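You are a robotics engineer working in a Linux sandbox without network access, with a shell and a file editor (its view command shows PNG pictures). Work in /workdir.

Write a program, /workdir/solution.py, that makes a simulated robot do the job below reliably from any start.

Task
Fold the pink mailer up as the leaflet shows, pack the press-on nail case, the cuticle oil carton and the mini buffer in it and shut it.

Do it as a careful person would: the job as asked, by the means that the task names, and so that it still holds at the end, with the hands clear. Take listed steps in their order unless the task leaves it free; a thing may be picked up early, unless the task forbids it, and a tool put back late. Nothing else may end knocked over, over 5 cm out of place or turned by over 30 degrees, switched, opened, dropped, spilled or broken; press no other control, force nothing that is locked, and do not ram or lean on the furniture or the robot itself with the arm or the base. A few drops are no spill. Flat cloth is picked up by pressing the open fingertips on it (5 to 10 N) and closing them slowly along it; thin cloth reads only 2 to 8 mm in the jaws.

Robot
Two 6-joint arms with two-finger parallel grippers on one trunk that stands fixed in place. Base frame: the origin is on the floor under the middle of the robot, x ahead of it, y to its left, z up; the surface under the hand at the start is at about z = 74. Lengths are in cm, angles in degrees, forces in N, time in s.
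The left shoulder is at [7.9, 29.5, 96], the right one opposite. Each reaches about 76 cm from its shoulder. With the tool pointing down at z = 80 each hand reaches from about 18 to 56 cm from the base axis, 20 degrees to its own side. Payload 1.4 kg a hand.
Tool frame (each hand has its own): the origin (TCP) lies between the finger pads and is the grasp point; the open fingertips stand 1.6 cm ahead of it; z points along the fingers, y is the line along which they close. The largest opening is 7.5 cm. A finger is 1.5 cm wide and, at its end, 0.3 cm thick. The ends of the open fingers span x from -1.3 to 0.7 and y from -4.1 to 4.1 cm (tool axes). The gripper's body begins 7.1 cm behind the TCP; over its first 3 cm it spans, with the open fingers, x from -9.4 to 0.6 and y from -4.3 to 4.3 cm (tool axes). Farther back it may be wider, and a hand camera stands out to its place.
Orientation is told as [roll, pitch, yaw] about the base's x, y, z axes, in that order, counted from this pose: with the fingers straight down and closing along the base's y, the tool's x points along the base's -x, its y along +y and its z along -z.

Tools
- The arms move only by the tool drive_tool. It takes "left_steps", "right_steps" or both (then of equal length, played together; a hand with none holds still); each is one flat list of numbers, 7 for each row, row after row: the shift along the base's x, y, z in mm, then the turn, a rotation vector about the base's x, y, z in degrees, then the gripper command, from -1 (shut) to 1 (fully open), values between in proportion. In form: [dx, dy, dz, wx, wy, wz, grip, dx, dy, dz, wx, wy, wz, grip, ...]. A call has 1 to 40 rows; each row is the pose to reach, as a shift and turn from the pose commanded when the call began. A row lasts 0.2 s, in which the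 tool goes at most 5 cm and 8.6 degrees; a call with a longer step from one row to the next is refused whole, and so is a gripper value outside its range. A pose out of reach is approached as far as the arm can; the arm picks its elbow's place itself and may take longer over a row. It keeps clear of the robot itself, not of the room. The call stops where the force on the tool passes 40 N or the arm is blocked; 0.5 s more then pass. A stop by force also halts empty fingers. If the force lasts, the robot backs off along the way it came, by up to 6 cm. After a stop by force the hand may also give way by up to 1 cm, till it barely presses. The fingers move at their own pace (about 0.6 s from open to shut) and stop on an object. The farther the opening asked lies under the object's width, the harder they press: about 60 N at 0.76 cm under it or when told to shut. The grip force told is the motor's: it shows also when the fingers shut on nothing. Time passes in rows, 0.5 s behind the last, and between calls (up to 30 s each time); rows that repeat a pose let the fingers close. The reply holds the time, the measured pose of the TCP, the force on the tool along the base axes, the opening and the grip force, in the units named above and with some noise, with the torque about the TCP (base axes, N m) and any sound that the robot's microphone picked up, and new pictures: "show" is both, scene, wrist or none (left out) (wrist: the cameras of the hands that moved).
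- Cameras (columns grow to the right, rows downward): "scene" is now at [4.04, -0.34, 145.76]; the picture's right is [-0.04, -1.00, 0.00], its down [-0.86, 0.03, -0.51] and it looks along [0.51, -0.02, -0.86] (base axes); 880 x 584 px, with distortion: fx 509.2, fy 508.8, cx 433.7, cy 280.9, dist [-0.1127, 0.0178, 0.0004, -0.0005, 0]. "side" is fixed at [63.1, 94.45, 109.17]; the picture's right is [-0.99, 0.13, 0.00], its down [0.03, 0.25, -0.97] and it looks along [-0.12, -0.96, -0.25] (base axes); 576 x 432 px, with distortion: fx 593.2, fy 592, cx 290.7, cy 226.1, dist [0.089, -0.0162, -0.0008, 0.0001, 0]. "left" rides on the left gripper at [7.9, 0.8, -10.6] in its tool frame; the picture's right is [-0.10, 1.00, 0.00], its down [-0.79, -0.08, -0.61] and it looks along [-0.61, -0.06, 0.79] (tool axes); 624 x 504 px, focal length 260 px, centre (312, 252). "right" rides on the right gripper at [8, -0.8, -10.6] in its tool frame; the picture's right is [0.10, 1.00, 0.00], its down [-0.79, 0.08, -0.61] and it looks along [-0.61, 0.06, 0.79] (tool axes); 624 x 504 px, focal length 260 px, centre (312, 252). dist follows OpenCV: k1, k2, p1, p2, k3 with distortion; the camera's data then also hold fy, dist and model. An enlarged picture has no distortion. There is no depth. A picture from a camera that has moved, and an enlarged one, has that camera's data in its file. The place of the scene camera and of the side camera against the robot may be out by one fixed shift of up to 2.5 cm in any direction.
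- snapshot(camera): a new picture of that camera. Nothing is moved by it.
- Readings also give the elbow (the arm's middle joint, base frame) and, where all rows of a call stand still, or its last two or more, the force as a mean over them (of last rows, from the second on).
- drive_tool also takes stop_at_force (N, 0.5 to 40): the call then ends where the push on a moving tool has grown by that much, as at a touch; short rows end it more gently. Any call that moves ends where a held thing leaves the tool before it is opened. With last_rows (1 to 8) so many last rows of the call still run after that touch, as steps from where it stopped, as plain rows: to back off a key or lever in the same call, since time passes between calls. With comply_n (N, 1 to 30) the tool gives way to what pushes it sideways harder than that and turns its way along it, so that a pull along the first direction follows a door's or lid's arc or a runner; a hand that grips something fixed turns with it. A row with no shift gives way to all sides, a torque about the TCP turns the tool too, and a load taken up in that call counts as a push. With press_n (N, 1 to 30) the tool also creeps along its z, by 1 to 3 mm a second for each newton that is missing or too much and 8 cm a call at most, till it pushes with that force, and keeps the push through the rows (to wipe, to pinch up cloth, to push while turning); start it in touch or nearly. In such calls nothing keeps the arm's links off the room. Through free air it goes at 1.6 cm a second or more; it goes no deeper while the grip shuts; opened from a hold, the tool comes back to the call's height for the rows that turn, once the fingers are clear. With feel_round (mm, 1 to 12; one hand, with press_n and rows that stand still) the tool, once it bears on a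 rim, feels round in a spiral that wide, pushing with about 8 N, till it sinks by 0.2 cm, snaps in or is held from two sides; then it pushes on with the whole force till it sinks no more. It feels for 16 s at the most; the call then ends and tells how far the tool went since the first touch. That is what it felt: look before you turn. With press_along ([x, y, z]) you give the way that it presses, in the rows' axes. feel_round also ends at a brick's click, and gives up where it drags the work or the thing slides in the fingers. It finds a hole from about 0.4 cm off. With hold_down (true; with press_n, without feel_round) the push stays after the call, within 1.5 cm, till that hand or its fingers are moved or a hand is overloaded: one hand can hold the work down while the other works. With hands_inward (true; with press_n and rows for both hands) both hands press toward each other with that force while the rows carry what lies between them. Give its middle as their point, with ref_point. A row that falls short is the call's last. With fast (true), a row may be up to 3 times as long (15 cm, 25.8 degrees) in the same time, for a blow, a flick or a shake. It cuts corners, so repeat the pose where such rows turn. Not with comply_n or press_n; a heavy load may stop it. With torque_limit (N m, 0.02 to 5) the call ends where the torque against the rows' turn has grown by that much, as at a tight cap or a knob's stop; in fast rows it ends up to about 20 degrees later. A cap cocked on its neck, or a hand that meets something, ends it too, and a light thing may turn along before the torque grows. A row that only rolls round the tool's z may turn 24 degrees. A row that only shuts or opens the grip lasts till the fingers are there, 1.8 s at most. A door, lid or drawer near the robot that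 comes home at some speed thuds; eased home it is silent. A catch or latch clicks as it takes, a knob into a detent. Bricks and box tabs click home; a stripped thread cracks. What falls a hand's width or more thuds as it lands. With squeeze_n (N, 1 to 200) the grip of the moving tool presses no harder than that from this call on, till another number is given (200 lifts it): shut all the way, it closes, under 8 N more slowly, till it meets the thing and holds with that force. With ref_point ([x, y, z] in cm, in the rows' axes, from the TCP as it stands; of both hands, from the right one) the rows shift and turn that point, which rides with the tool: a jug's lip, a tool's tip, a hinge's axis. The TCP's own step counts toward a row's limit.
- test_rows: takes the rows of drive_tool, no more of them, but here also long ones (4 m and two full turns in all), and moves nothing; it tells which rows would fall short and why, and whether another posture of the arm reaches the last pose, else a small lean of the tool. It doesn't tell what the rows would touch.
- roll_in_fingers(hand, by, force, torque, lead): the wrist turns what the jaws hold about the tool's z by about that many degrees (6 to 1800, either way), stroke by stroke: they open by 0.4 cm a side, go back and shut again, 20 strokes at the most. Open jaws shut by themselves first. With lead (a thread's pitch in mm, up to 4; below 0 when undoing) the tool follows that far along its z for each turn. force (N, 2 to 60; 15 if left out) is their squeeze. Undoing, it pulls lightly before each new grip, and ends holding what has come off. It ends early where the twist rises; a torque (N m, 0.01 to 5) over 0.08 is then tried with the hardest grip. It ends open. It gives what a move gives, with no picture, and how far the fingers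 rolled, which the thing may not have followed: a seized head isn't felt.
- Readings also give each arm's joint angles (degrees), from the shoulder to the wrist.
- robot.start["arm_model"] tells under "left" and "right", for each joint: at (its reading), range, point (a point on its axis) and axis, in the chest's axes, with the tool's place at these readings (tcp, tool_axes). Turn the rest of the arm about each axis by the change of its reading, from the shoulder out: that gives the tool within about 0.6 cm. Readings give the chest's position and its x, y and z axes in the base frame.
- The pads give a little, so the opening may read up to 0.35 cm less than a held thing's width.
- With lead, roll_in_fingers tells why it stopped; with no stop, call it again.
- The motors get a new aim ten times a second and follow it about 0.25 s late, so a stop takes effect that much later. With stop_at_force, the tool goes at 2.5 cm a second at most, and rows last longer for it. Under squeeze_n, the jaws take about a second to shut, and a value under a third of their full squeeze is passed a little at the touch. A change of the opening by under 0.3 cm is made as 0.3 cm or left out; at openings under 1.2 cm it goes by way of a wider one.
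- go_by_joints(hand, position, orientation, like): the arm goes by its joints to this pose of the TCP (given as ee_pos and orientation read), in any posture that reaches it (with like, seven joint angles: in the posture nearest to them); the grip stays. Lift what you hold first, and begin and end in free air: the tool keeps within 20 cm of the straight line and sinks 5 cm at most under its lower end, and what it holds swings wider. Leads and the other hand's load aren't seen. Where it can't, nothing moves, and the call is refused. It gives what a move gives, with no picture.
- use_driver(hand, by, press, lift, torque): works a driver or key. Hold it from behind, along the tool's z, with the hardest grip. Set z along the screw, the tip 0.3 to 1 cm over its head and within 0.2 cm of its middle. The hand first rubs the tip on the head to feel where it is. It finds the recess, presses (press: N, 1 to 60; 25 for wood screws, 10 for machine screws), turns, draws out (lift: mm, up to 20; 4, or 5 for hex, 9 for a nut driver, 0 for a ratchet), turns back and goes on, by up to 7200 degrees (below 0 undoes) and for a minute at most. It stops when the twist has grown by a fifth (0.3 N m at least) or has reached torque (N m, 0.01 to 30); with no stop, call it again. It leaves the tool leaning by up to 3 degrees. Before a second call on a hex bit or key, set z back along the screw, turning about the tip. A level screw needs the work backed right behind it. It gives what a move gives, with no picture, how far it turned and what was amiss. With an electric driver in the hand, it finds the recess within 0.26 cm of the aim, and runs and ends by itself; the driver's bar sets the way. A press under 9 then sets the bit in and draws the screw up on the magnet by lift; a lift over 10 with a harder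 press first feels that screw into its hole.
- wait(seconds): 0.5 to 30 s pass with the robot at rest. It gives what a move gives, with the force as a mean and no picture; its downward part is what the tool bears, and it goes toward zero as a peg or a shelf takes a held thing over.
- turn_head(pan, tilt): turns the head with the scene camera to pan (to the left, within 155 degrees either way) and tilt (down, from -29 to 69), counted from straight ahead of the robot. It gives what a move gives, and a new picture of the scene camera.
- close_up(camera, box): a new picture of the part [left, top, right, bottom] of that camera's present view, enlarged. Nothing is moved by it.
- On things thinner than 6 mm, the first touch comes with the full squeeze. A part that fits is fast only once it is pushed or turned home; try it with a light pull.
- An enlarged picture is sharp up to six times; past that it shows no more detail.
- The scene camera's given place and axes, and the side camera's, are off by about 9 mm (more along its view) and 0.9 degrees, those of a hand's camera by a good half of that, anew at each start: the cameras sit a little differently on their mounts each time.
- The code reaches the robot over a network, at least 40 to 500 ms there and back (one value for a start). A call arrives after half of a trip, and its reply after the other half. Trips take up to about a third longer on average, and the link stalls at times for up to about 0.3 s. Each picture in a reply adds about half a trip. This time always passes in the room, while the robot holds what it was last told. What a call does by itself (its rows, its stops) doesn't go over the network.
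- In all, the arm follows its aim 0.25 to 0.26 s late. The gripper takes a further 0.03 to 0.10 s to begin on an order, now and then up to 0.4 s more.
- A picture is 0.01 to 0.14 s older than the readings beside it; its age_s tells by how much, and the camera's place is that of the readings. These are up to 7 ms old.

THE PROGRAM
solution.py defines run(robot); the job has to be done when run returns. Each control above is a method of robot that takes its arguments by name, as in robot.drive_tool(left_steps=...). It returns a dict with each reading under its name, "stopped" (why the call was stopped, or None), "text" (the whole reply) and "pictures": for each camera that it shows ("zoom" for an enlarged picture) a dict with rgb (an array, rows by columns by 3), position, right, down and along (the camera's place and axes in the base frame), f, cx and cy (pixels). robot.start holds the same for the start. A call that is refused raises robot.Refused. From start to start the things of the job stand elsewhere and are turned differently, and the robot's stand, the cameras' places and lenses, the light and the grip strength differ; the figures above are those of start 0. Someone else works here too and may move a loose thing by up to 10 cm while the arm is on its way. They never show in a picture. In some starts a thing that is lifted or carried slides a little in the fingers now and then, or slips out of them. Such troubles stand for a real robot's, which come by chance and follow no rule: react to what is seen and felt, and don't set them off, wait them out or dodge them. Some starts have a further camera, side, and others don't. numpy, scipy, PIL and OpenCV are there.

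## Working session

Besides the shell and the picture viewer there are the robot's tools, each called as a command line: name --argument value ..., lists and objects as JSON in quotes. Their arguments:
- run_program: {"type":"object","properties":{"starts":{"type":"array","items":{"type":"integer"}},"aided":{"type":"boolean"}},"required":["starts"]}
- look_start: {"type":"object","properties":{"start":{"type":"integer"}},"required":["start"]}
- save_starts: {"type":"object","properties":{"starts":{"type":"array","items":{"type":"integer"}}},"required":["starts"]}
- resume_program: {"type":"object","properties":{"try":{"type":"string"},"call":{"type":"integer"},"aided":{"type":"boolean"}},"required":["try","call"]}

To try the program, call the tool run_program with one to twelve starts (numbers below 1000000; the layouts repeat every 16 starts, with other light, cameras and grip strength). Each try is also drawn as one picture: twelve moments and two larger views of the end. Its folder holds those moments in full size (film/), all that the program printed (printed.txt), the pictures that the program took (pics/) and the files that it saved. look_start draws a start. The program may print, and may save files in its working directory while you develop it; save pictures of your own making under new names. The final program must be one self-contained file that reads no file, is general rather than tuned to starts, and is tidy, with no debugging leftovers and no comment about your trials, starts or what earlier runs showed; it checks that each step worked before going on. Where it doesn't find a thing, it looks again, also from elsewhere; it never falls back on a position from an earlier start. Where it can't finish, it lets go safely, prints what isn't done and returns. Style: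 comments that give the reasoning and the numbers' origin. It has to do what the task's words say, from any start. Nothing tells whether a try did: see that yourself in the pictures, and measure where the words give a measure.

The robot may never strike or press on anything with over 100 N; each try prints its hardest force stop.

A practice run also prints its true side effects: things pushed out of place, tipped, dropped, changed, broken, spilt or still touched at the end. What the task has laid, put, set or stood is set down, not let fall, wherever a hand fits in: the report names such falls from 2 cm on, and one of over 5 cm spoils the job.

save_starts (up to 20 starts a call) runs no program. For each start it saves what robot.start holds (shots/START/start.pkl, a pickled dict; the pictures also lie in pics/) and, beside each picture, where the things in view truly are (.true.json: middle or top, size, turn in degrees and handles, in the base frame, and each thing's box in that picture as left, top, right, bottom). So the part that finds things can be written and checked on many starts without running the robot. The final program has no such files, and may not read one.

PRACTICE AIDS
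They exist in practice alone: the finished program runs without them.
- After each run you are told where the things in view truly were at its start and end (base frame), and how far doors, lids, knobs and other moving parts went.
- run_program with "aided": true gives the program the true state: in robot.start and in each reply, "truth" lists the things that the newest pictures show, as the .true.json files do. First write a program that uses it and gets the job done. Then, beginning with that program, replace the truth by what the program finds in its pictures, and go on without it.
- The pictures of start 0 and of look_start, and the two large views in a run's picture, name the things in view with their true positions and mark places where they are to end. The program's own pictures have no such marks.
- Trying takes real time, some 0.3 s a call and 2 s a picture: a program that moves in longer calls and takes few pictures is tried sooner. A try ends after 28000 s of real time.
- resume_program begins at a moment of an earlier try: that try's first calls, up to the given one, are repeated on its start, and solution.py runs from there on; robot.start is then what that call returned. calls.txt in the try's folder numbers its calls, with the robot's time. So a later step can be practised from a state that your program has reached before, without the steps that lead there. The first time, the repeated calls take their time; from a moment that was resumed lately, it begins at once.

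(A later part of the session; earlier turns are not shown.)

```bash
cd /workdir/src; ./ov 125; wc -l *.py
```

```text
start16: find@0 wings@3 wings@69 back@119 front@165 front@197 front@227 front@248 ear@268 ear@308 ear@326 ear@354 side@372 side@424 case@483 case@504 carton@534 ![jaws missed cuticle oil carton.] carton@558 ![jaws missed cuticle oil carton.] carton@581 ![jaws missed cuticle oil carton.] carton@604 buffer@635 buffer@652 ![jaws missed mini buffer.] buffer@674 tray@701 tuck@713 ![right hand fell short: arm would meet other arm.] lid@770 ![lid did not go down.] lid@825 ![lid did not go down.] lid@858 ![right hand stopped: stopped in row 3 (right hand): force on ] lid@902 ![mailer does not look as it should.] ![mailer does not look as it should.] ![mailer does not look as it should.] ![mailer does not look as it should.]
start17: find@0 wings@3 wings@72 ![right hand does not see mailer where it was.] wings@100 wings@155 wings@174 back@236 front@292 front@321 ear@380 ear@418 ear@435 ear@450 ear@488 ear@503
start18: find@0 wings@3 wings@59 back@98 front@144 front@177 ear@207 ear@245 ear@263 ear@291 side@309 side@357 case@403 carton@432 buffer@463 tuck@491 lid@526
start20: find@0 wings@3 ![left hand does not see mailer where it was.] wings@14 ![left hand does not see mailer where it was.] wings@25 ![left hand does not see mailer where it was.] wings@36 ![left hand does not see mailer where it was.] wings@47 wings@132 back@171 front@217 ![left hand does not see mailer where it was.] front@265 front@301 ![left hand does not see mailer where it was.] front@356 ![left hand does not see mailer where it was.] front@408 ![left hand does not see mailer where it was.]
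start22: find@0 wings@3 wings@68 back@116 front@158 front@192 ear@225 ear@263 ear@280 ear@309 side@327 side@379 ![outer wall did not rise.] side@422 ![right hand stopped: stopped in row 5 (right hand): force on ] ![mailer does not look as it should.] ![mailer does not look as it should.] ![mailer does not look as it should.] side@485 ![left hand does not see mailer where it was.] ![mailer does not look as it should.] ![mailer does not look as it should.] ![mailer does not look as it should.] side@500 ![left hand does not see mailer where it was.] ![mailer does not look as it should.] ![mailer does not look as it should.] ![mailer does not look as it should.] side@515 ![left hand does not see mailer where it was.] ![mailer does not look as it should.] ![mailer does not look as it should.] ![mailer does not look as it should.] ![mailer does not look as it should.] ![mailer does not look as it should.] ![mailer does not look as it should.]
start24: find@0 wings@3 wings@72 wings@114 back@133 front@179 ![right hand stopped: stopped in row 1 (right hand): force on ] front@221 ![right hand stopped: stopped in row 1 (right hand): force on ] front@252 front@285 ear@318 ![right hand does not see mailer where it was.] ear@346 ear@381 ear@422 ear@450 side@467 side@521 side@557 side@592 side@628
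start25: find@0 wings@3 wings@59 back@133 front@178 front@211 ear@257 ear@295 ear@313 ear@341 side@359 side@413 side@457 case@470 carton@499 buffer@541 sq@569 sq@599 tuck@612 lid@649 ![lid did not go down.] lid@686 ![jaws did not get far enough over fold.] lid@707 lid@736 ![jaws did not get far enough over fold.] lid@758 ![jaws did not get far enough over fold.]
start26: find@0 wings@3 ![right hand stopped: stopped in row 10 (right hand): force on] wings@38 wings@86 wings@136 back@160 front@206 ![right hand fell short: arm would meet robot's body.] front@266 ![right hand fell short: arm would meet robot's body.] front@324 front@368 ear@396 ear@435 ear@451 ear@467 ![right hand does not see mailer where it was.] ![mailer does not look as it should.] ![mailer does not look as it should.] ![mailer does not look as it should.] ear@486 ![right hand does not see mailer where it was.] ![mailer does not look as it should.] ![mailer does not look as it should.] ![mailer does not look as it should.] ear@501 ![right hand does not see mailer where it was.] ![mailer does not look as it should.] ![mailer does not look as it should.] ![mailer does not look as it should.] ear@516 ![right hand does not see mailer where it was.] ![mailer does not look as it should.] ![mailer does not look as it should.] ![mailer does not look as it should.] ear@531 ![right hand does not see mailer where it was.] ![mailer does not look as it should.] ![mailer does not look as it should.] ![mailer does not look as it should.] ![mailer does not look as it should.] ![mailer does not look as it should.] ![mailer does not look as it should.]
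start27: find@0 wings@3 wings@69 back@118 front@161 front@204 ear@236 ear@262 ear@290 ear@316 side@356 side@409 side@482 case@495 case@515 carton@544 buffer@587 tray@615 tuck@627 lid@673 ![mailer does not look as it should.] ![mailer does not look as it should.] ![mailer does not look as it should.] ![mailer does not look as it should.]
start28: find@0 wings@3 wings@55 wings@74 wings@90 back@135 front@179 front@226 ear@260 ear@299 ear@318 ear@350 side@370 side@418 side@431 side@478 case@490 case@510 carton@539 buffer@570 tray@598 tuck@610 lid@657 lid@691 ![jaws did not get far enough over fold.] lid@713 ![left hand does not see mailer where it was.] lid@734 ![jaws did not get far enough over fold.] lid@756 ![left hand does not see mailer where it was.]
start30: find@0 wings@3 wings@39 ![right hand does not see mailer where it was.] wings@53 back@108 front@152 front@183 ear@215 ear@251 ear@269 ear@299 side@319 side@371 case@419 carton@448 buffer@478 tuck@505 lid@540 ![right hand does not see mailer where it was.] lid@565
start31: find@0 wings@3 ![left hand fell short: arm would meet robot's body.] wings@38 wings@115 back@169 front@212 ![hands have no room.] front@226 front@272 ear@316 ear@356 ear@374 ![right hand does not see mailer where it was.] ![mailer does not look as it should.] ear@392 ![right hand does not see mailer where it was.] ![mailer does not look as it should.] ear@405 ![right hand does not see mailer where it was.] ear@416 ear@440 side@457 side@511 side@524 case@581 case@601 carton@631 buffer@662 tuck@690 lid@723 ![mailer does not look as it should.] ![mailer does not look as it should.] ![mailer does not look as it should.] ![mailer does not look as it should.]
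   110 a_geo.py
   121 b_arm.py
   207 c_rig.py
   145 d_model.py
    52 dry.py
   233 e_see.py
    27 ev.py
   157 f_find.py
    17 fmap.py
   203 g_plan.py
   474 h_ways.py
   284 i_bench.py
   255 j_fold.py
   180 k_pack.py
   211 l_job.py
    63 lib.py
     4 sub.py
     6 sv.py
    26 t.py
    15 t2.py
    14 t3.py
    11 trm.py
    27 x1.py
    13 x2.py
   142 z_debug.py
  2997 total
```

```bash
cd /workdir/src; cat l_job.py i_bench.py
```

```text
# ---------------------------------------------------------------- the job

# The arms are short and their wrists turn little, so each stage has its own best place and turn for the base (x, y, yaw).
FOR_WING = {'R': (36, -12, -135), 'L': (32, -11, -88)}
FOR_WALLS, FOR_SIDES, FOR_PACKING, FOR_LID = (38, -12, -135), (41, -11, -84), (37, -9, -90), (39, -7, -162)
FOR_REFOLD = {'wingR': (33, -13, -128), 'wingL': (36, -16, -88)}
UPRIGHT_WING, TURNED_EAR = 80, 74
FRONT_ENOUGH = 149  # after less the front wall leans out, and its ears then stand too high for the side walls to roll over them
RIDGE = 9.2         # where the top of a side wall is highest until its tabs are home
TRIES = 7
EARS = ('fearR', 'bearR', 'fearL', 'bearL')
HOLDS = {'L': [AT_EAR], 'R': [AT_SIDE]}


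def wing_sweeps(name, rest):
    """A finger that fits under a low wing may lack the reach to fold it right over. Then it first raises it for a better one."""
    return [sweep_over(name, 168, 10.6, rest)] + [sweep_over(name, 85, 10.6, rest, 1.3)] * (rest < 35)


def wing_works(mailer, side):
    name, holds = 'wing' + side, [ON_LID[side]]
    rest = mailer.angle[name]
    return ([({}, [flip_up(name, 12)], holds)] * (rest < 7)
            + [({name: angle}, wing_sweeps(name, angle), holds) for angle in {max(rest, 14), max(rest, 40)}])


def side_works(side):
    ears = dict.fromkeys(EARS, 90)
    return [(ears, [roll_over(side)], HOLDS[side]), ({**ears, **dict.fromkeys(wall_creases(side), 90)}, [press_top(side, RIDGE, 14)], [])]


def side_doubts(side):
    return {'outer' + side: 24, 'inner' + side: 24, 'back': 10, 'front': 4}


def front_works(rest):
    """While the wall is lifted, the base has to be held near it or it tilts. Then that hand makes way for the wall."""
    angles = {'back': 78, 'lid': -55, 'front': rest}
    return ([(angles, [sweep_over('front', 100, 19, rest, rocked=rest < ROCK)], [AFTER_ROCKING if rest < ROCK else BY_FRONT])] * (rest < 30)
            + [({**angles, 'front': max(rest, 45)}, [sweep_over('front', FRONT_BEND, 19, 45)], [ON_BASE])])


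class Job(Packer):
    """The steps of the leaflet. The wings are bent first, because they are the only handles that the flat blank has."""

    def __init__(self, robot):
        super().__init__(robot)
        self.clicks, self.presses = dict.fromkeys(SIGN, 0), dict.fromkeys(SIGN, 0)
        self.flips, self.front_bends, self.shuts, self.jammed = dict.fromkeys(SIGN, 0), [], 0, False

    def raise_wing(self):
        """The blank is hard to turn before it has a handle, so the wing that has more room as it lies comes first."""
        def task(side):
            return (*FOR_WING[side][:2], FOR_WING[side][2] if handles(self.mailer) else self.mailer.yaw), wing_works(self.mailer, side)

        def merit(side):
            return best_stand(self.space, self.mailer, *task(side))[0] + 0.1 * (side == 'L') + self.mailer.angle['wing' + side]
        sides = [side for side in SIGN if self.mailer.angle['wing' + side] <= UPRIGHT_WING]
        side = sides[0] if len(sides) == 1 else max(sides, key=merit)
        name = 'wing' + side
        self.stand(*task(side))
        for _ in range(2):
            if self.mailer.angle[name] < 7:
                self.flips[side] += 1
                self.flip(name, [ON_LID[side]], (9, 11, 13, 15)[self.flips[side] % 4])
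        if self.mailer.angle[name] >= 7:
            self.sweep(name, wing_sweeps(name, self.mailer.angle[name]), [ON_LID[side]])

    def raise_back(self):
        self.stand(FOR_WALLS, [({}, Z_FOLDS, [BY_BACK])] + front_works(0))
        self.back_wall()
        self.survey(back=15, lid=15)

    def raise_front(self):
        self.stand(FOR_WALLS, front_works(self.mailer.angle['front']))
        upright = self.mailer.angle['front'] >= 30
        bend = self.sweep('front', *front_works(self.mailer.angle['front'])[0][1:], most=9)
        self.front_bends += [bend] * upright

    def front_stands(self):
        return self.mailer.angle['front'] > 66 and (max(self.front_bends, default=0) > FRONT_ENOUGH or len(self.front_bends) > 2)

    def turn_ear(self, name):
        """The place is chosen for the ears that are still to come too, which saves sliding."""
        later = [ear for ear in EARS if self.mailer.angle[ear] <= TURNED_EAR]
        self.stand(FOR_SIDES, [(dict.fromkeys(later[:k], 90), [swing_in(ear)], [AT_FRONT]) for k, ear in enumerate(later)] + side_works('L')[:1])
        self.swing(name, [AT_FRONT])

    def close_side(self, side):
        clicks = self.rig.clicks
        try:
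            if self.mailer.stands(side):
                self.presses[side] += 1
                if self.presses[side] > 1:
                    self.squeeze_wall(side)
                self.press_tabs(side, RIDGE + (0.3, 0, -0.3)[self.presses[side] % 3], min(12 + 4 * self.presses[side], HARDEST))
            else:
                self.presses[side] = 0
                self.stand(FOR_SIDES, side_works(side), 0.9)
                # Once the walls are locked, an ear that stands out over the flap can't give way to it.
                for ear in EARS[:2] if side == 'R' and self.mailer.angle['outerR'] < 20 else ():
                    if self.mailer.angle[ear] < 82:
                        self.swing(ear, HOLDS[side])
                self.side_wall(side, HOLDS[side])
        finally:
            self.clicks[side] += self.rig.clicks - clicks
        self.survey(**side_doubts(side))
        if self.clicks[side] > 1:
            self.mailer = self.mailer.but(**dict.fromkeys(wall_creases(side), 90)).settled()

    def square_wing(self, name):
        """A wing that leans inward is in the tuck flap's way, and one that leans outward catches on the side wall."""
        if self.mailer.angle[name] > 90:
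            self.stand(self.mailer.pose, [({}, [EASE_WING[name]], [AT_FRONT])])
            self.twist(EASE_WING[name], name, 90)
        else:
            self.stand(FOR_REFOLD[name], [({}, [refold(name)], [AT_FRONT])])
            self.refold_wing(name)

    def lid_work(self):
        # On an upright lid the hand pushes straight down, and the mailer needs no holding.
        return {'tuck': max(self.mailer.angle['tuck'], 65)}, [tuck_in()], [AT_FRONT] * (self.mailer.angle['lid'] < -20)

    def bend_tuck(self):
        self.stand(FOR_LID, [({}, [BEND_TUCK], [AT_FRONT]), self.lid_work()])
        self.twist(BEND_TUCK, 'tuck', 65)

    def close_lid(self):
        if self.jammed:
            self.square_wing(min(EASE_WING, key=self.mailer.angle.get))
        self.stand(FOR_LID, [self.lid_work()])
        self.shuts += 1
        try:
            self.shut(self.lid_work()[2], min(17 + 4 * self.shuts, 28))
        except Failed as trouble:
            self.mailer = self.mailer.but(tuck=min(self.mailer.angle['tuck'], 98))
            self.jammed = isinstance(trouble, Jammed)
            raise
        self.survey(lid=25, tuck=10)

    def stages(self):
        """Lists of steps. A step is a name, whether it is done, the work, and the creases in doubt if that breaks off."""
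        def bent(name, least):
            return lambda: self.mailer.angle[name] > least

        def side_wall(side):
            # Each of its two tabs clicks as it goes home.
            return ('roll the side walls in', lambda: self.mailer.stands(side) and (self.clicks[side] > 1 or self.presses[side] > 2),
                    partial(self.close_side, side), side_doubts(side))
        yield [('find the mailer', lambda: self.mailer is not None, self.survey, {})]
        yield [('bend the wings', lambda some=some: some(self.mailer.angle['wing' + side] > UPRIGHT_WING for side in SIGN),
                self.raise_wing, {'wingR': 26, 'wingL': 26}) for some in (any, all)]
        yield [('raise the back wall', bent('back', 52), self.raise_back, {'back': 20, 'lid': 20, 'wingR': 10})]
        yield [('raise the front wall', self.front_stands, self.raise_front, {'front': 26, 'fearR': 11, 'fearL': 11})]
        yield [('turn the ears in', bent(ear, TURNED_EAR), partial(self.turn_ear, ear), {'back': 10, ear: 24}) for ear in EARS] + [side_wall('L')]
        yield [side_wall(side) for side in 'LR']
        yield [('pack the ' + name, lambda name=name: name in self.packed, partial(self.pack, name), {}) for name in GOODS]
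        yield [('put the tray back', lambda: self.tray_home is None or norm(self.space.things[TRAY].centre - self.tray_home) < 2.5,
                lambda: self.drag_tray(self.tray_home), {})]
        for name in EASE_WING:
            yield [('set the wings square', lambda name=name: 82 < self.mailer.angle[name] < 96, partial(self.square_wing, name), {'lid': 10, name: 10})]
        yield [('bend the tuck flap', bent('tuck', 45), self.bend_tuck, {'lid': 22, 'tuck': 25})]
        yield [('shut the lid', bent('lid', 83), self.close_lid, {'lid': 30, 'tuck': 20})]

    def recover(self, creases):
        for side in SIGN:
            if self.presses[side] and self.clicks[side] < 2:
                creases = {**side_doubts(side), **creases}
        for _ in range(3):
            try:
                self.back_off()
                self.space.things = {name: thing for name, thing in self.space.things.items() if name == TRAY}
                self.survey(**creases)
                return
            except Failed as trouble:
                print(f'While getting clear: {trouble}.')

    def attempt(self, text, work, creases):
        """After any trouble, get clear and look at everything again. A place that proved cramped is shunned in the next try."""
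        try:
            work()
        except Failed as trouble:
            print(f'Trying to {text}: {trouble}.')
            self.space.cramped += [self.mailer.pose] if self.mailer and isinstance(trouble, Cramped) else []
            self.recover(creases)
        else:
            self.space.cramped = []

    def finish(self, stage):
        """Work at the first step that is not done, for a later look may show that an earlier one has failed."""
        tries = [0] * len(stage)
        while True:
            k = next((k for k, (_, done, *_) in enumerate(stage) if not done()), None)
            if k is None or tries[k] == TRIES:
                return [] if k is None else stage[k:]
            tries[k] += 1
            self.attempt(stage[k][0], *stage[k][2:])

    def do(self):
        stages = list(self.stages())
        for k, stage in enumerate(stages):
            left = self.finish(stage)
            if left:
                self.recover({})
                print('Not done: ' + ', '.join(dict.fromkeys(text for text, *_ in sum(stages[k + 1:], left))) + '.')
                return
        print('The mailer is folded, packed and shut.')


def run(robot):
    Job(robot).do()
# ---------------------------------------------------------------- keeping track

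GAZES = ((-3, 60), (-25, 62), (22, 58), (-3, 45))  # pan and tilt; the first shows all that the hands can reach


class Eyes:
    """The head's camera tells where things are. A hand's camera tells where that hand is among them."""

    def __init__(self, robot):
        self.rig, self.space = Rig(robot), Space()
        self.hands = self.rig.hands
        self.mailer = self.wood = self.gaze = self.head = None
        self.head_turn, self.head_shift = np.eye(3), np.zeros(3)
        self.woods = {name: wood_colour(View(robot.start['pictures'][name])) for name in HANDS}

    def balls(self, name, pad=0.0):
        hand = self.hands[name]
        X, r, _ = body(name, *hand.pose, hand.opening)
        return X, r + pad

    def head_view(self, around=None, gaze=None):
        """The whole scene in a direction, or a close-up around some points."""
        if around is None:
            picture = self.rig.picture('scene') if gaze == self.gaze else self.rig.call('turn_head', pan=gaze[0], tilt=gaze[1])['pictures']['scene']
        else:
            px, size = project(self.head, around), self.head['rgb'].shape[1::-1]
            box = *np.clip(px.min(0) - 30, 0, np.subtract(size, 60)), *np.clip(px.max(0) + 30, 60, size)
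            picture = self.rig.call('close_up', camera='scene', box=[int(a) for a in box])['pictures']['zoom']
        view = View(picture, None, [ball for name in HANDS for ball in zip(*self.balls(name, 1.0))])
        view.turn, view.shift = self.head_turn, self.head_shift
        plate = [(CHEST[1][0] + 0.3, y, CHEST[1][2]) for y in range(-45, 46, 5)] + [(0, y, CHEST[1][2]) for y in (45, -45)]
        cv2.fillPoly(view.blind, [np.int32(project(view.camera, vec(plate)))], 1)
        if around is None:
            self.gaze, self.head = gaze, view.camera
        return view

    def hand_view(self, name, load=()):
        hand, picture = self.hands[name], self.rig.picture(name)
        p, R = hand.raw
        if hand.opening > 6 and len(hand.mounts) < 7:
            hand.mounts += [d for d in [mount_error(picture, p, R, hand.opening)] if d is not None]
        place, turn = picture['position'] + R @ np.median(hand.mounts or [np.zeros(3)], 0), hand.pose[1] @ R.T
        picture = {**picture, 'position': hand.pose[0] + turn @ (place - p), **{k: turn @ picture[k] for k in ('right', 'down', 'along')}}
        own = list(zip(*self.balls(name, 0.45)))[:len(BALLS) - 4]
        own += [(hand.pose[0] + hand.pose[1] @ point + UP, 1.8) for point in load]
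        view = View(picture, hand.pose[0], own + list(zip(*self.balls(OTHER[name], 1.3))))
        # Many pictures show little but the mailer, so a camera keeps the most wooden colour that it has seen.
        self.woods[name] = min(self.woods[name], wood_colour(view), key=lambda wood: 2 * wood[0] - wood[1])
        return view

    def search(self, thing, view=None):
        """Find a thing near its last place or anywhere, turning the head if need be. Gives it and the view."""
        for gaze in GAZES:
            view = view or self.head_view(gaze=gaze)
            self.wood = self.wood or wood_colour(view)
            for radius, turn in ((13, 36), (42, 180)):
                found, score = find(view, self.wood, thing, radius, turn)
                if score > (0.36 if thing.name == CASE else 0.45) + 0.2 * (turn < 180):
                    return found, view
            view = None
        raise Failed(f'the {thing.name} is not to be seen')

    def make_out(self, view, mailer, creases):
        """Fit the mailer closely. If it has another shape than was thought, the rough search may have put it wrong."""
        shapes = [with_angles(self.mailer, [(name, angle)]) for name, spread in creases.items() for angle in likely_angles(mailer, name, spread, 25)]
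        found = [find(view, self.wood, state, 18, 48) for state in [mailer] + shapes]
        mailer = found[np.argmax([score + 0.04 * (k == 0) for k, (_, score) in enumerate(found)])][0]
        close = self.head_view(mailer.rims())
        mailer = refine([close], fit(close, mailer, place=1, yaw=3, **doubts(mailer, 5, **creases))[0], **creases)
        mailer, share = fit(close, mailer, place=0.3, yaw=1, reach=1, **doubts(mailer, 3))
        if share < 0.55:
            raise Failed('the mailer does not look as it should')
        return mailer

    def take_stock(self, **creases):
        """Find mailer, tray and table afresh. The head's camera is put where, on average, it agrees with the hands."""
        fixes = np.vstack([hand.fixes for hand in self.hands.values()])
        offset = fixes.sum(0) / max(len(fixes), 1) * (1, 1, 0, 0, 0, 0)
        self.head_shift = self.head_shift - offset[:3]
        for hand in self.hands.values():
            hand.fixes, hand.shift = hand.fixes - offset, hand.shift - offset[:3]
        mailer, view = self.search(self.mailer or Mailer((45, -5), 0))
        if self.mailer is None:
            # The flat blank's size and shape tell the camera's height and tilt.
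            mailer = fit(view, mailer, turn=0.6, shift=1.5, place=9, yaw=9)[0]
            self.head_turn, self.head_shift = view.turn, view.shift
        else:
            mailer = self.make_out(view, mailer, creases)
        self.mailer, tray = mailer.settled(), self.search(self.space.things.get(TRAY) or Thing(TRAY, vec(55, 5, TABLE), 0), view)[0]
        self.space.things[TRAY], self.space.table = tray, self.space.table or Table(view, self.wood, mailer, tray)
        self.space.table.map.middle -= offset[:3]

    def register(self, name, view, **creases):
        """Fit a hand's view to the mailer. If that takes more than a hand is ever off, the mailer has been moved."""
        def guesses():
            yield np.eye(3), ZERO, 1
            seen = find(view, self.woods[name], self.mailer, 6, 12)[0]
            turn = rot(UP, self.mailer.yaw - seen.yaw)
            yield turn, self.mailer.centre - view.pivot - turn @ (seen.centre - view.pivot), 1
            for shift in (ZERO, *1.5 * arm_plane(np.arange(0, 360, 90))[0]):
                yield np.eye(3), shift, 1.4
        fits, hand = [], self.hands[name]
        for view.turn, view.shift, doubt in guesses():
            mailer, found = fit(view, self.mailer, turn=2.5 * doubt, shift=0.7 * doubt, reach=2.5 * doubt, **doubts(self.mailer, 2.5, **creases))
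            fits.append((agreement(view, mailer), found, mailer, view.turn, view.shift))
            view.turn, view.shift = np.eye(3), ZERO
            if found > (0.8 if len(hand.fixes) else 0.9):
                break
        _, found, mailer, view.turn, view.shift = max(fits, key=lambda result: result[0])
        if found < 0.5 or norm(hand.shift + view.shift) > (3.5 if len(hand.fixes) > 4 else 5.5):
            raise Failed(f'the {name} hand does not see the mailer where it was')
        return mailer

    def put_right(self, name, view):
        self.hands[name].put_right(view.shift, view.turn)
        self.space.bias[name] = self.hands[name].bias

    def look(self, name, **creases):
        """Put a hand's pose right by what its camera shows of the mailer, and the creases that it is to work on."""
        view = self.hand_view(name, self.space.loads.get(name, ()))
        self.mailer = self.register(name, view, **creases).settled()
        self.put_right(name, view)
        return view

    def measure(self, name, **creases):
        """See with two cameras what has become of the creases that a hand has worked on."""
        head, view = self.head_view(self.mailer.rims()), self.hand_view(name)
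        mailer, found = fit(head, self.mailer, place=0.7, yaw=2.5, **creases)
        if found > 0.6:
            self.mailer = self.mailer.moved(mailer.centre, mailer.yaw)
        mailer = refine([head, view], self.register(name, view, **creases), **creases)
        self.mailer = fit(view, mailer, turn=1, shift=0.3, reach=1, **doubts(mailer, 2.5))[0].settled()
        self.put_right(name, view)


class Bench(Eyes):
    """Both hands at the mailer: getting about, holding it, and sliding it to where they can work on it."""

    held = None

    def travel(self, name, p, R, jaws=None):
        """Go to a pose through free air. With no jaws given, the grip stays as it is."""
        hand = self.hands[name]
        if norm(p - hand.aim[0]) > 15 or norm(rotvec(R @ hand.aim[1].T)) > 45:
            hand.forget_posture()
        slim = None if jaws is None else min(jaws, hand.jaws)
        for _ in range(2):
            poses, room = self.space.route(name, hand.aim, (p, R), hand.opening if slim is None else slim, self.mailer, self.balls(OTHER[name]))
            if room > -0.3:
                self.rig.move(name, [Step(*pose, slim) for pose in poses] + [Step(jaws=jaws)], stride=3.5)
                hand.check_aim()
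                return
            if not self.held or self.held.hand == name:
                self.park(OTHER[name])
        raise Cramped(f'the {name} hand found no free way')

    def park(self, name):
        hand = self.hands[name]
        if norm(hand.aim[0] - PARKED[name][0]) > 6:
            if self.mailer:
                poses, _ = self.space.route(name, hand.aim, PARKED[name], hand.jaws, self.mailer, self.balls(OTHER[name]))
            else:
                poses = zip(*fk(name, np.linspace(hand.joints, ik(name, *PARKED[name])[0], 12)))
            self.rig.move(name, [Step(*pose) for pose in poses] + [Step(jaws=WIDE)], stride=3.5, squeeze_n=200)
            hand.check_aim()

    def survey(self, **creases):
        self.let_go()
        for name in sorted(HANDS, key=lambda name: -self.hands[name].pose[0][2]):
            self.park(name)
        self.take_stock(**creases)

    def approach(self, plan):
        """Bring a hand to the first step of a plan. Its jaws stay open until its camera's mount is known."""
        step = plan.steps(self.mailer)[0]
        self.travel(plan.hand, step.p, step.R, WIDE if len(self.hands[plan.hand].mounts) < 3 else step.jaws)

    def touch_down(self, name, over, pressing):
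        """Meet a surface at 2 cm a second, for a faster touch is a blow, and then press."""
        self.rig.move(name, [over])
        self.rig.move(name, [pressing._replace(push=-6 * UP)], stride=0.4)
        # If it has met the surface early, the stiff arm would press far too hard.
        hand = self.hands[name]
        p, R = hand.pose
        hand.shift = hand.shift + np.clip((hand.aim[0] - p) @ R[:, 2], 0, 1) * R[:, 2]
        self.rig.move(name, [pressing], stride=0.8)

    def feel(self, name, level, most):
        """A fingertip that presses on something tells its own height better than the camera does."""
        hand = self.hands[name]
        p, R = hand.pose
        error = level - (p + fingertip(R, hand.opening, -UP) - corner_drop(R))[2]
        hand.shift = hand.shift + np.clip(error, -most, most) * UP
        return error

    def grip(self, plan, name):
        """Close on a panel. Gives the rest of the plan's steps for the spot and the turn at which the jaws did close."""
        rig, hand, steps = self.rig, self.hands[plan.hand], plan.steps(self.mailer)
        rig.move(hand.name, steps[:2], stride=1.5)
        rig.settle(hand.name, steps[1])
        rig.go(hand.name, jaws=0)
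        (p, R), (Q, t) = hand.pose, steps[2].mailer.frame(name)
        if norm(p - steps[1].p) > 2 or hand.opening < CARD / 3:
            raise Failed('the jaws did not get over the card')
        return list(plan.way.steps(self.mailer, Q.T @ R, ((p + TIP * R[:, 2] - t) @ Q)[:2]))[2:]

    def hold(self, plan, look=True):
        self.approach(plan)
        if not plan.way.pinched:
            if look:
                self.look(plan.hand)
            steps = plan.steps(self.mailer)
            self.touch_down(plan.hand, *steps[1:3])
            self.rig.move(plan.hand, steps[3:], stride=1.5)
        else:
            self.look(plan.hand, **{plan.way.pinched: 4})
            steps = self.grip(plan, plan.way.pinched)
            self.rig.move(plan.hand, steps[1:], stride=1.0)
        self.held, self.mailer = plan, steps[-1].mailer

    def lean_back(self, angle):
        """The hand that holds a back ear turns the back wall to an angle."""
        hand, by = self.hands[self.held.hand], angle - self.mailer.angle['back']
        (p, R), Q, pivot = hand.aim, rot(self.mailer.u, by), self.mailer.crease('back')[0]
        self.rig.go(hand.name, pivot + Q @ (p - pivot), Q @ R, push=hand.push, stride=1)
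        self.mailer = self.mailer.but(back=angle)

    def let_go(self):
        if self.held:
            if self.held.way is AT_EAR and not self.mailer.stands('L'):
                self.lean_back(64)  # where it would spring to
            name, pinched, self.held = self.held.hand, self.held.way.pinched, None
            p, R = self.hands[name].pose
            if pinched:
                self.rig.move(name, [Step(p, R), Step(jaws=3)], rest=3)
                self.rig.go(name, p - 6 * R[:, 2])
            else:
                self.rig.move(name, [Step(p + 0.5 * UP, R), Step(p + 4 * UP)])

    def back_off(self):
        """Whatever the hands were about: ease the push, open the jaws, and draw the fingers out along their length."""
        holder, self.held, self.space.loads = self.held and self.held.hand, None, {}
        for name in sorted(HANDS, key=lambda name: name == holder):
            hand = self.hands[name]
            if self.mailer and hand.pose[0][2] < TABLE + 26:
                # Bent card springs back and takes the soft hand along, so the aim follows it twice.
                for step in (lambda p, R: Step(), Step, Step, lambda p, R: Step(jaws=WIDE if p[2] > TABLE + 9 else max(hand.opening + 1, 3), push=hand.push),
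                             lambda p, R: Step(p - 7 * R[:, 2]), lambda p, R: Step(p + 3 * UP)):
                    with suppress(Failed):
                        self.rig.move(name, [step(*hand.pose)], stride=1.2, rest=2)

    def plan(self, ways, holds):
        plan = choose(self.space, self.mailer, ways, holds, self.held)
        if not plan or plan.room < 0:
            raise Cramped('the hands have no room')
        return plan

    def prepare(self, ways, holds):
        """Choose how to do a piece of work, hold the mailer for it, and bring the working hand over its start."""
        plan = self.plan(ways, holds)
        old, new = self.held, plan.hold
        if not (old and new and (old.way, old.i, old.hand) == (new.way, new.i, new.hand)):
            self.let_go()
            self.park(plan.hand if new else OTHER[plan.hand])
            if new:
                self.hold(new)
        self.approach(plan)
        return plan

    def stand(self, home, works, inertia=0.5):
        """Slide the mailer to a place near home where the hands have room for these works, unless it is at one."""
        for inertia in (inertia, 1.2):
            goal = best_stand(self.space, self.mailer, home, works, inertia)[1]
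            for near in (0.8, 2, 3):
                if apart(goal.pose, self.mailer.pose) > near:
                    plan = plan_slide(self.space, self.mailer, goal)
                    self.let_go()
                    self.park(OTHER[plan.hand])
                    self.hold(plan)
                    self.survey()
            if goal is self.mailer:
                return
```

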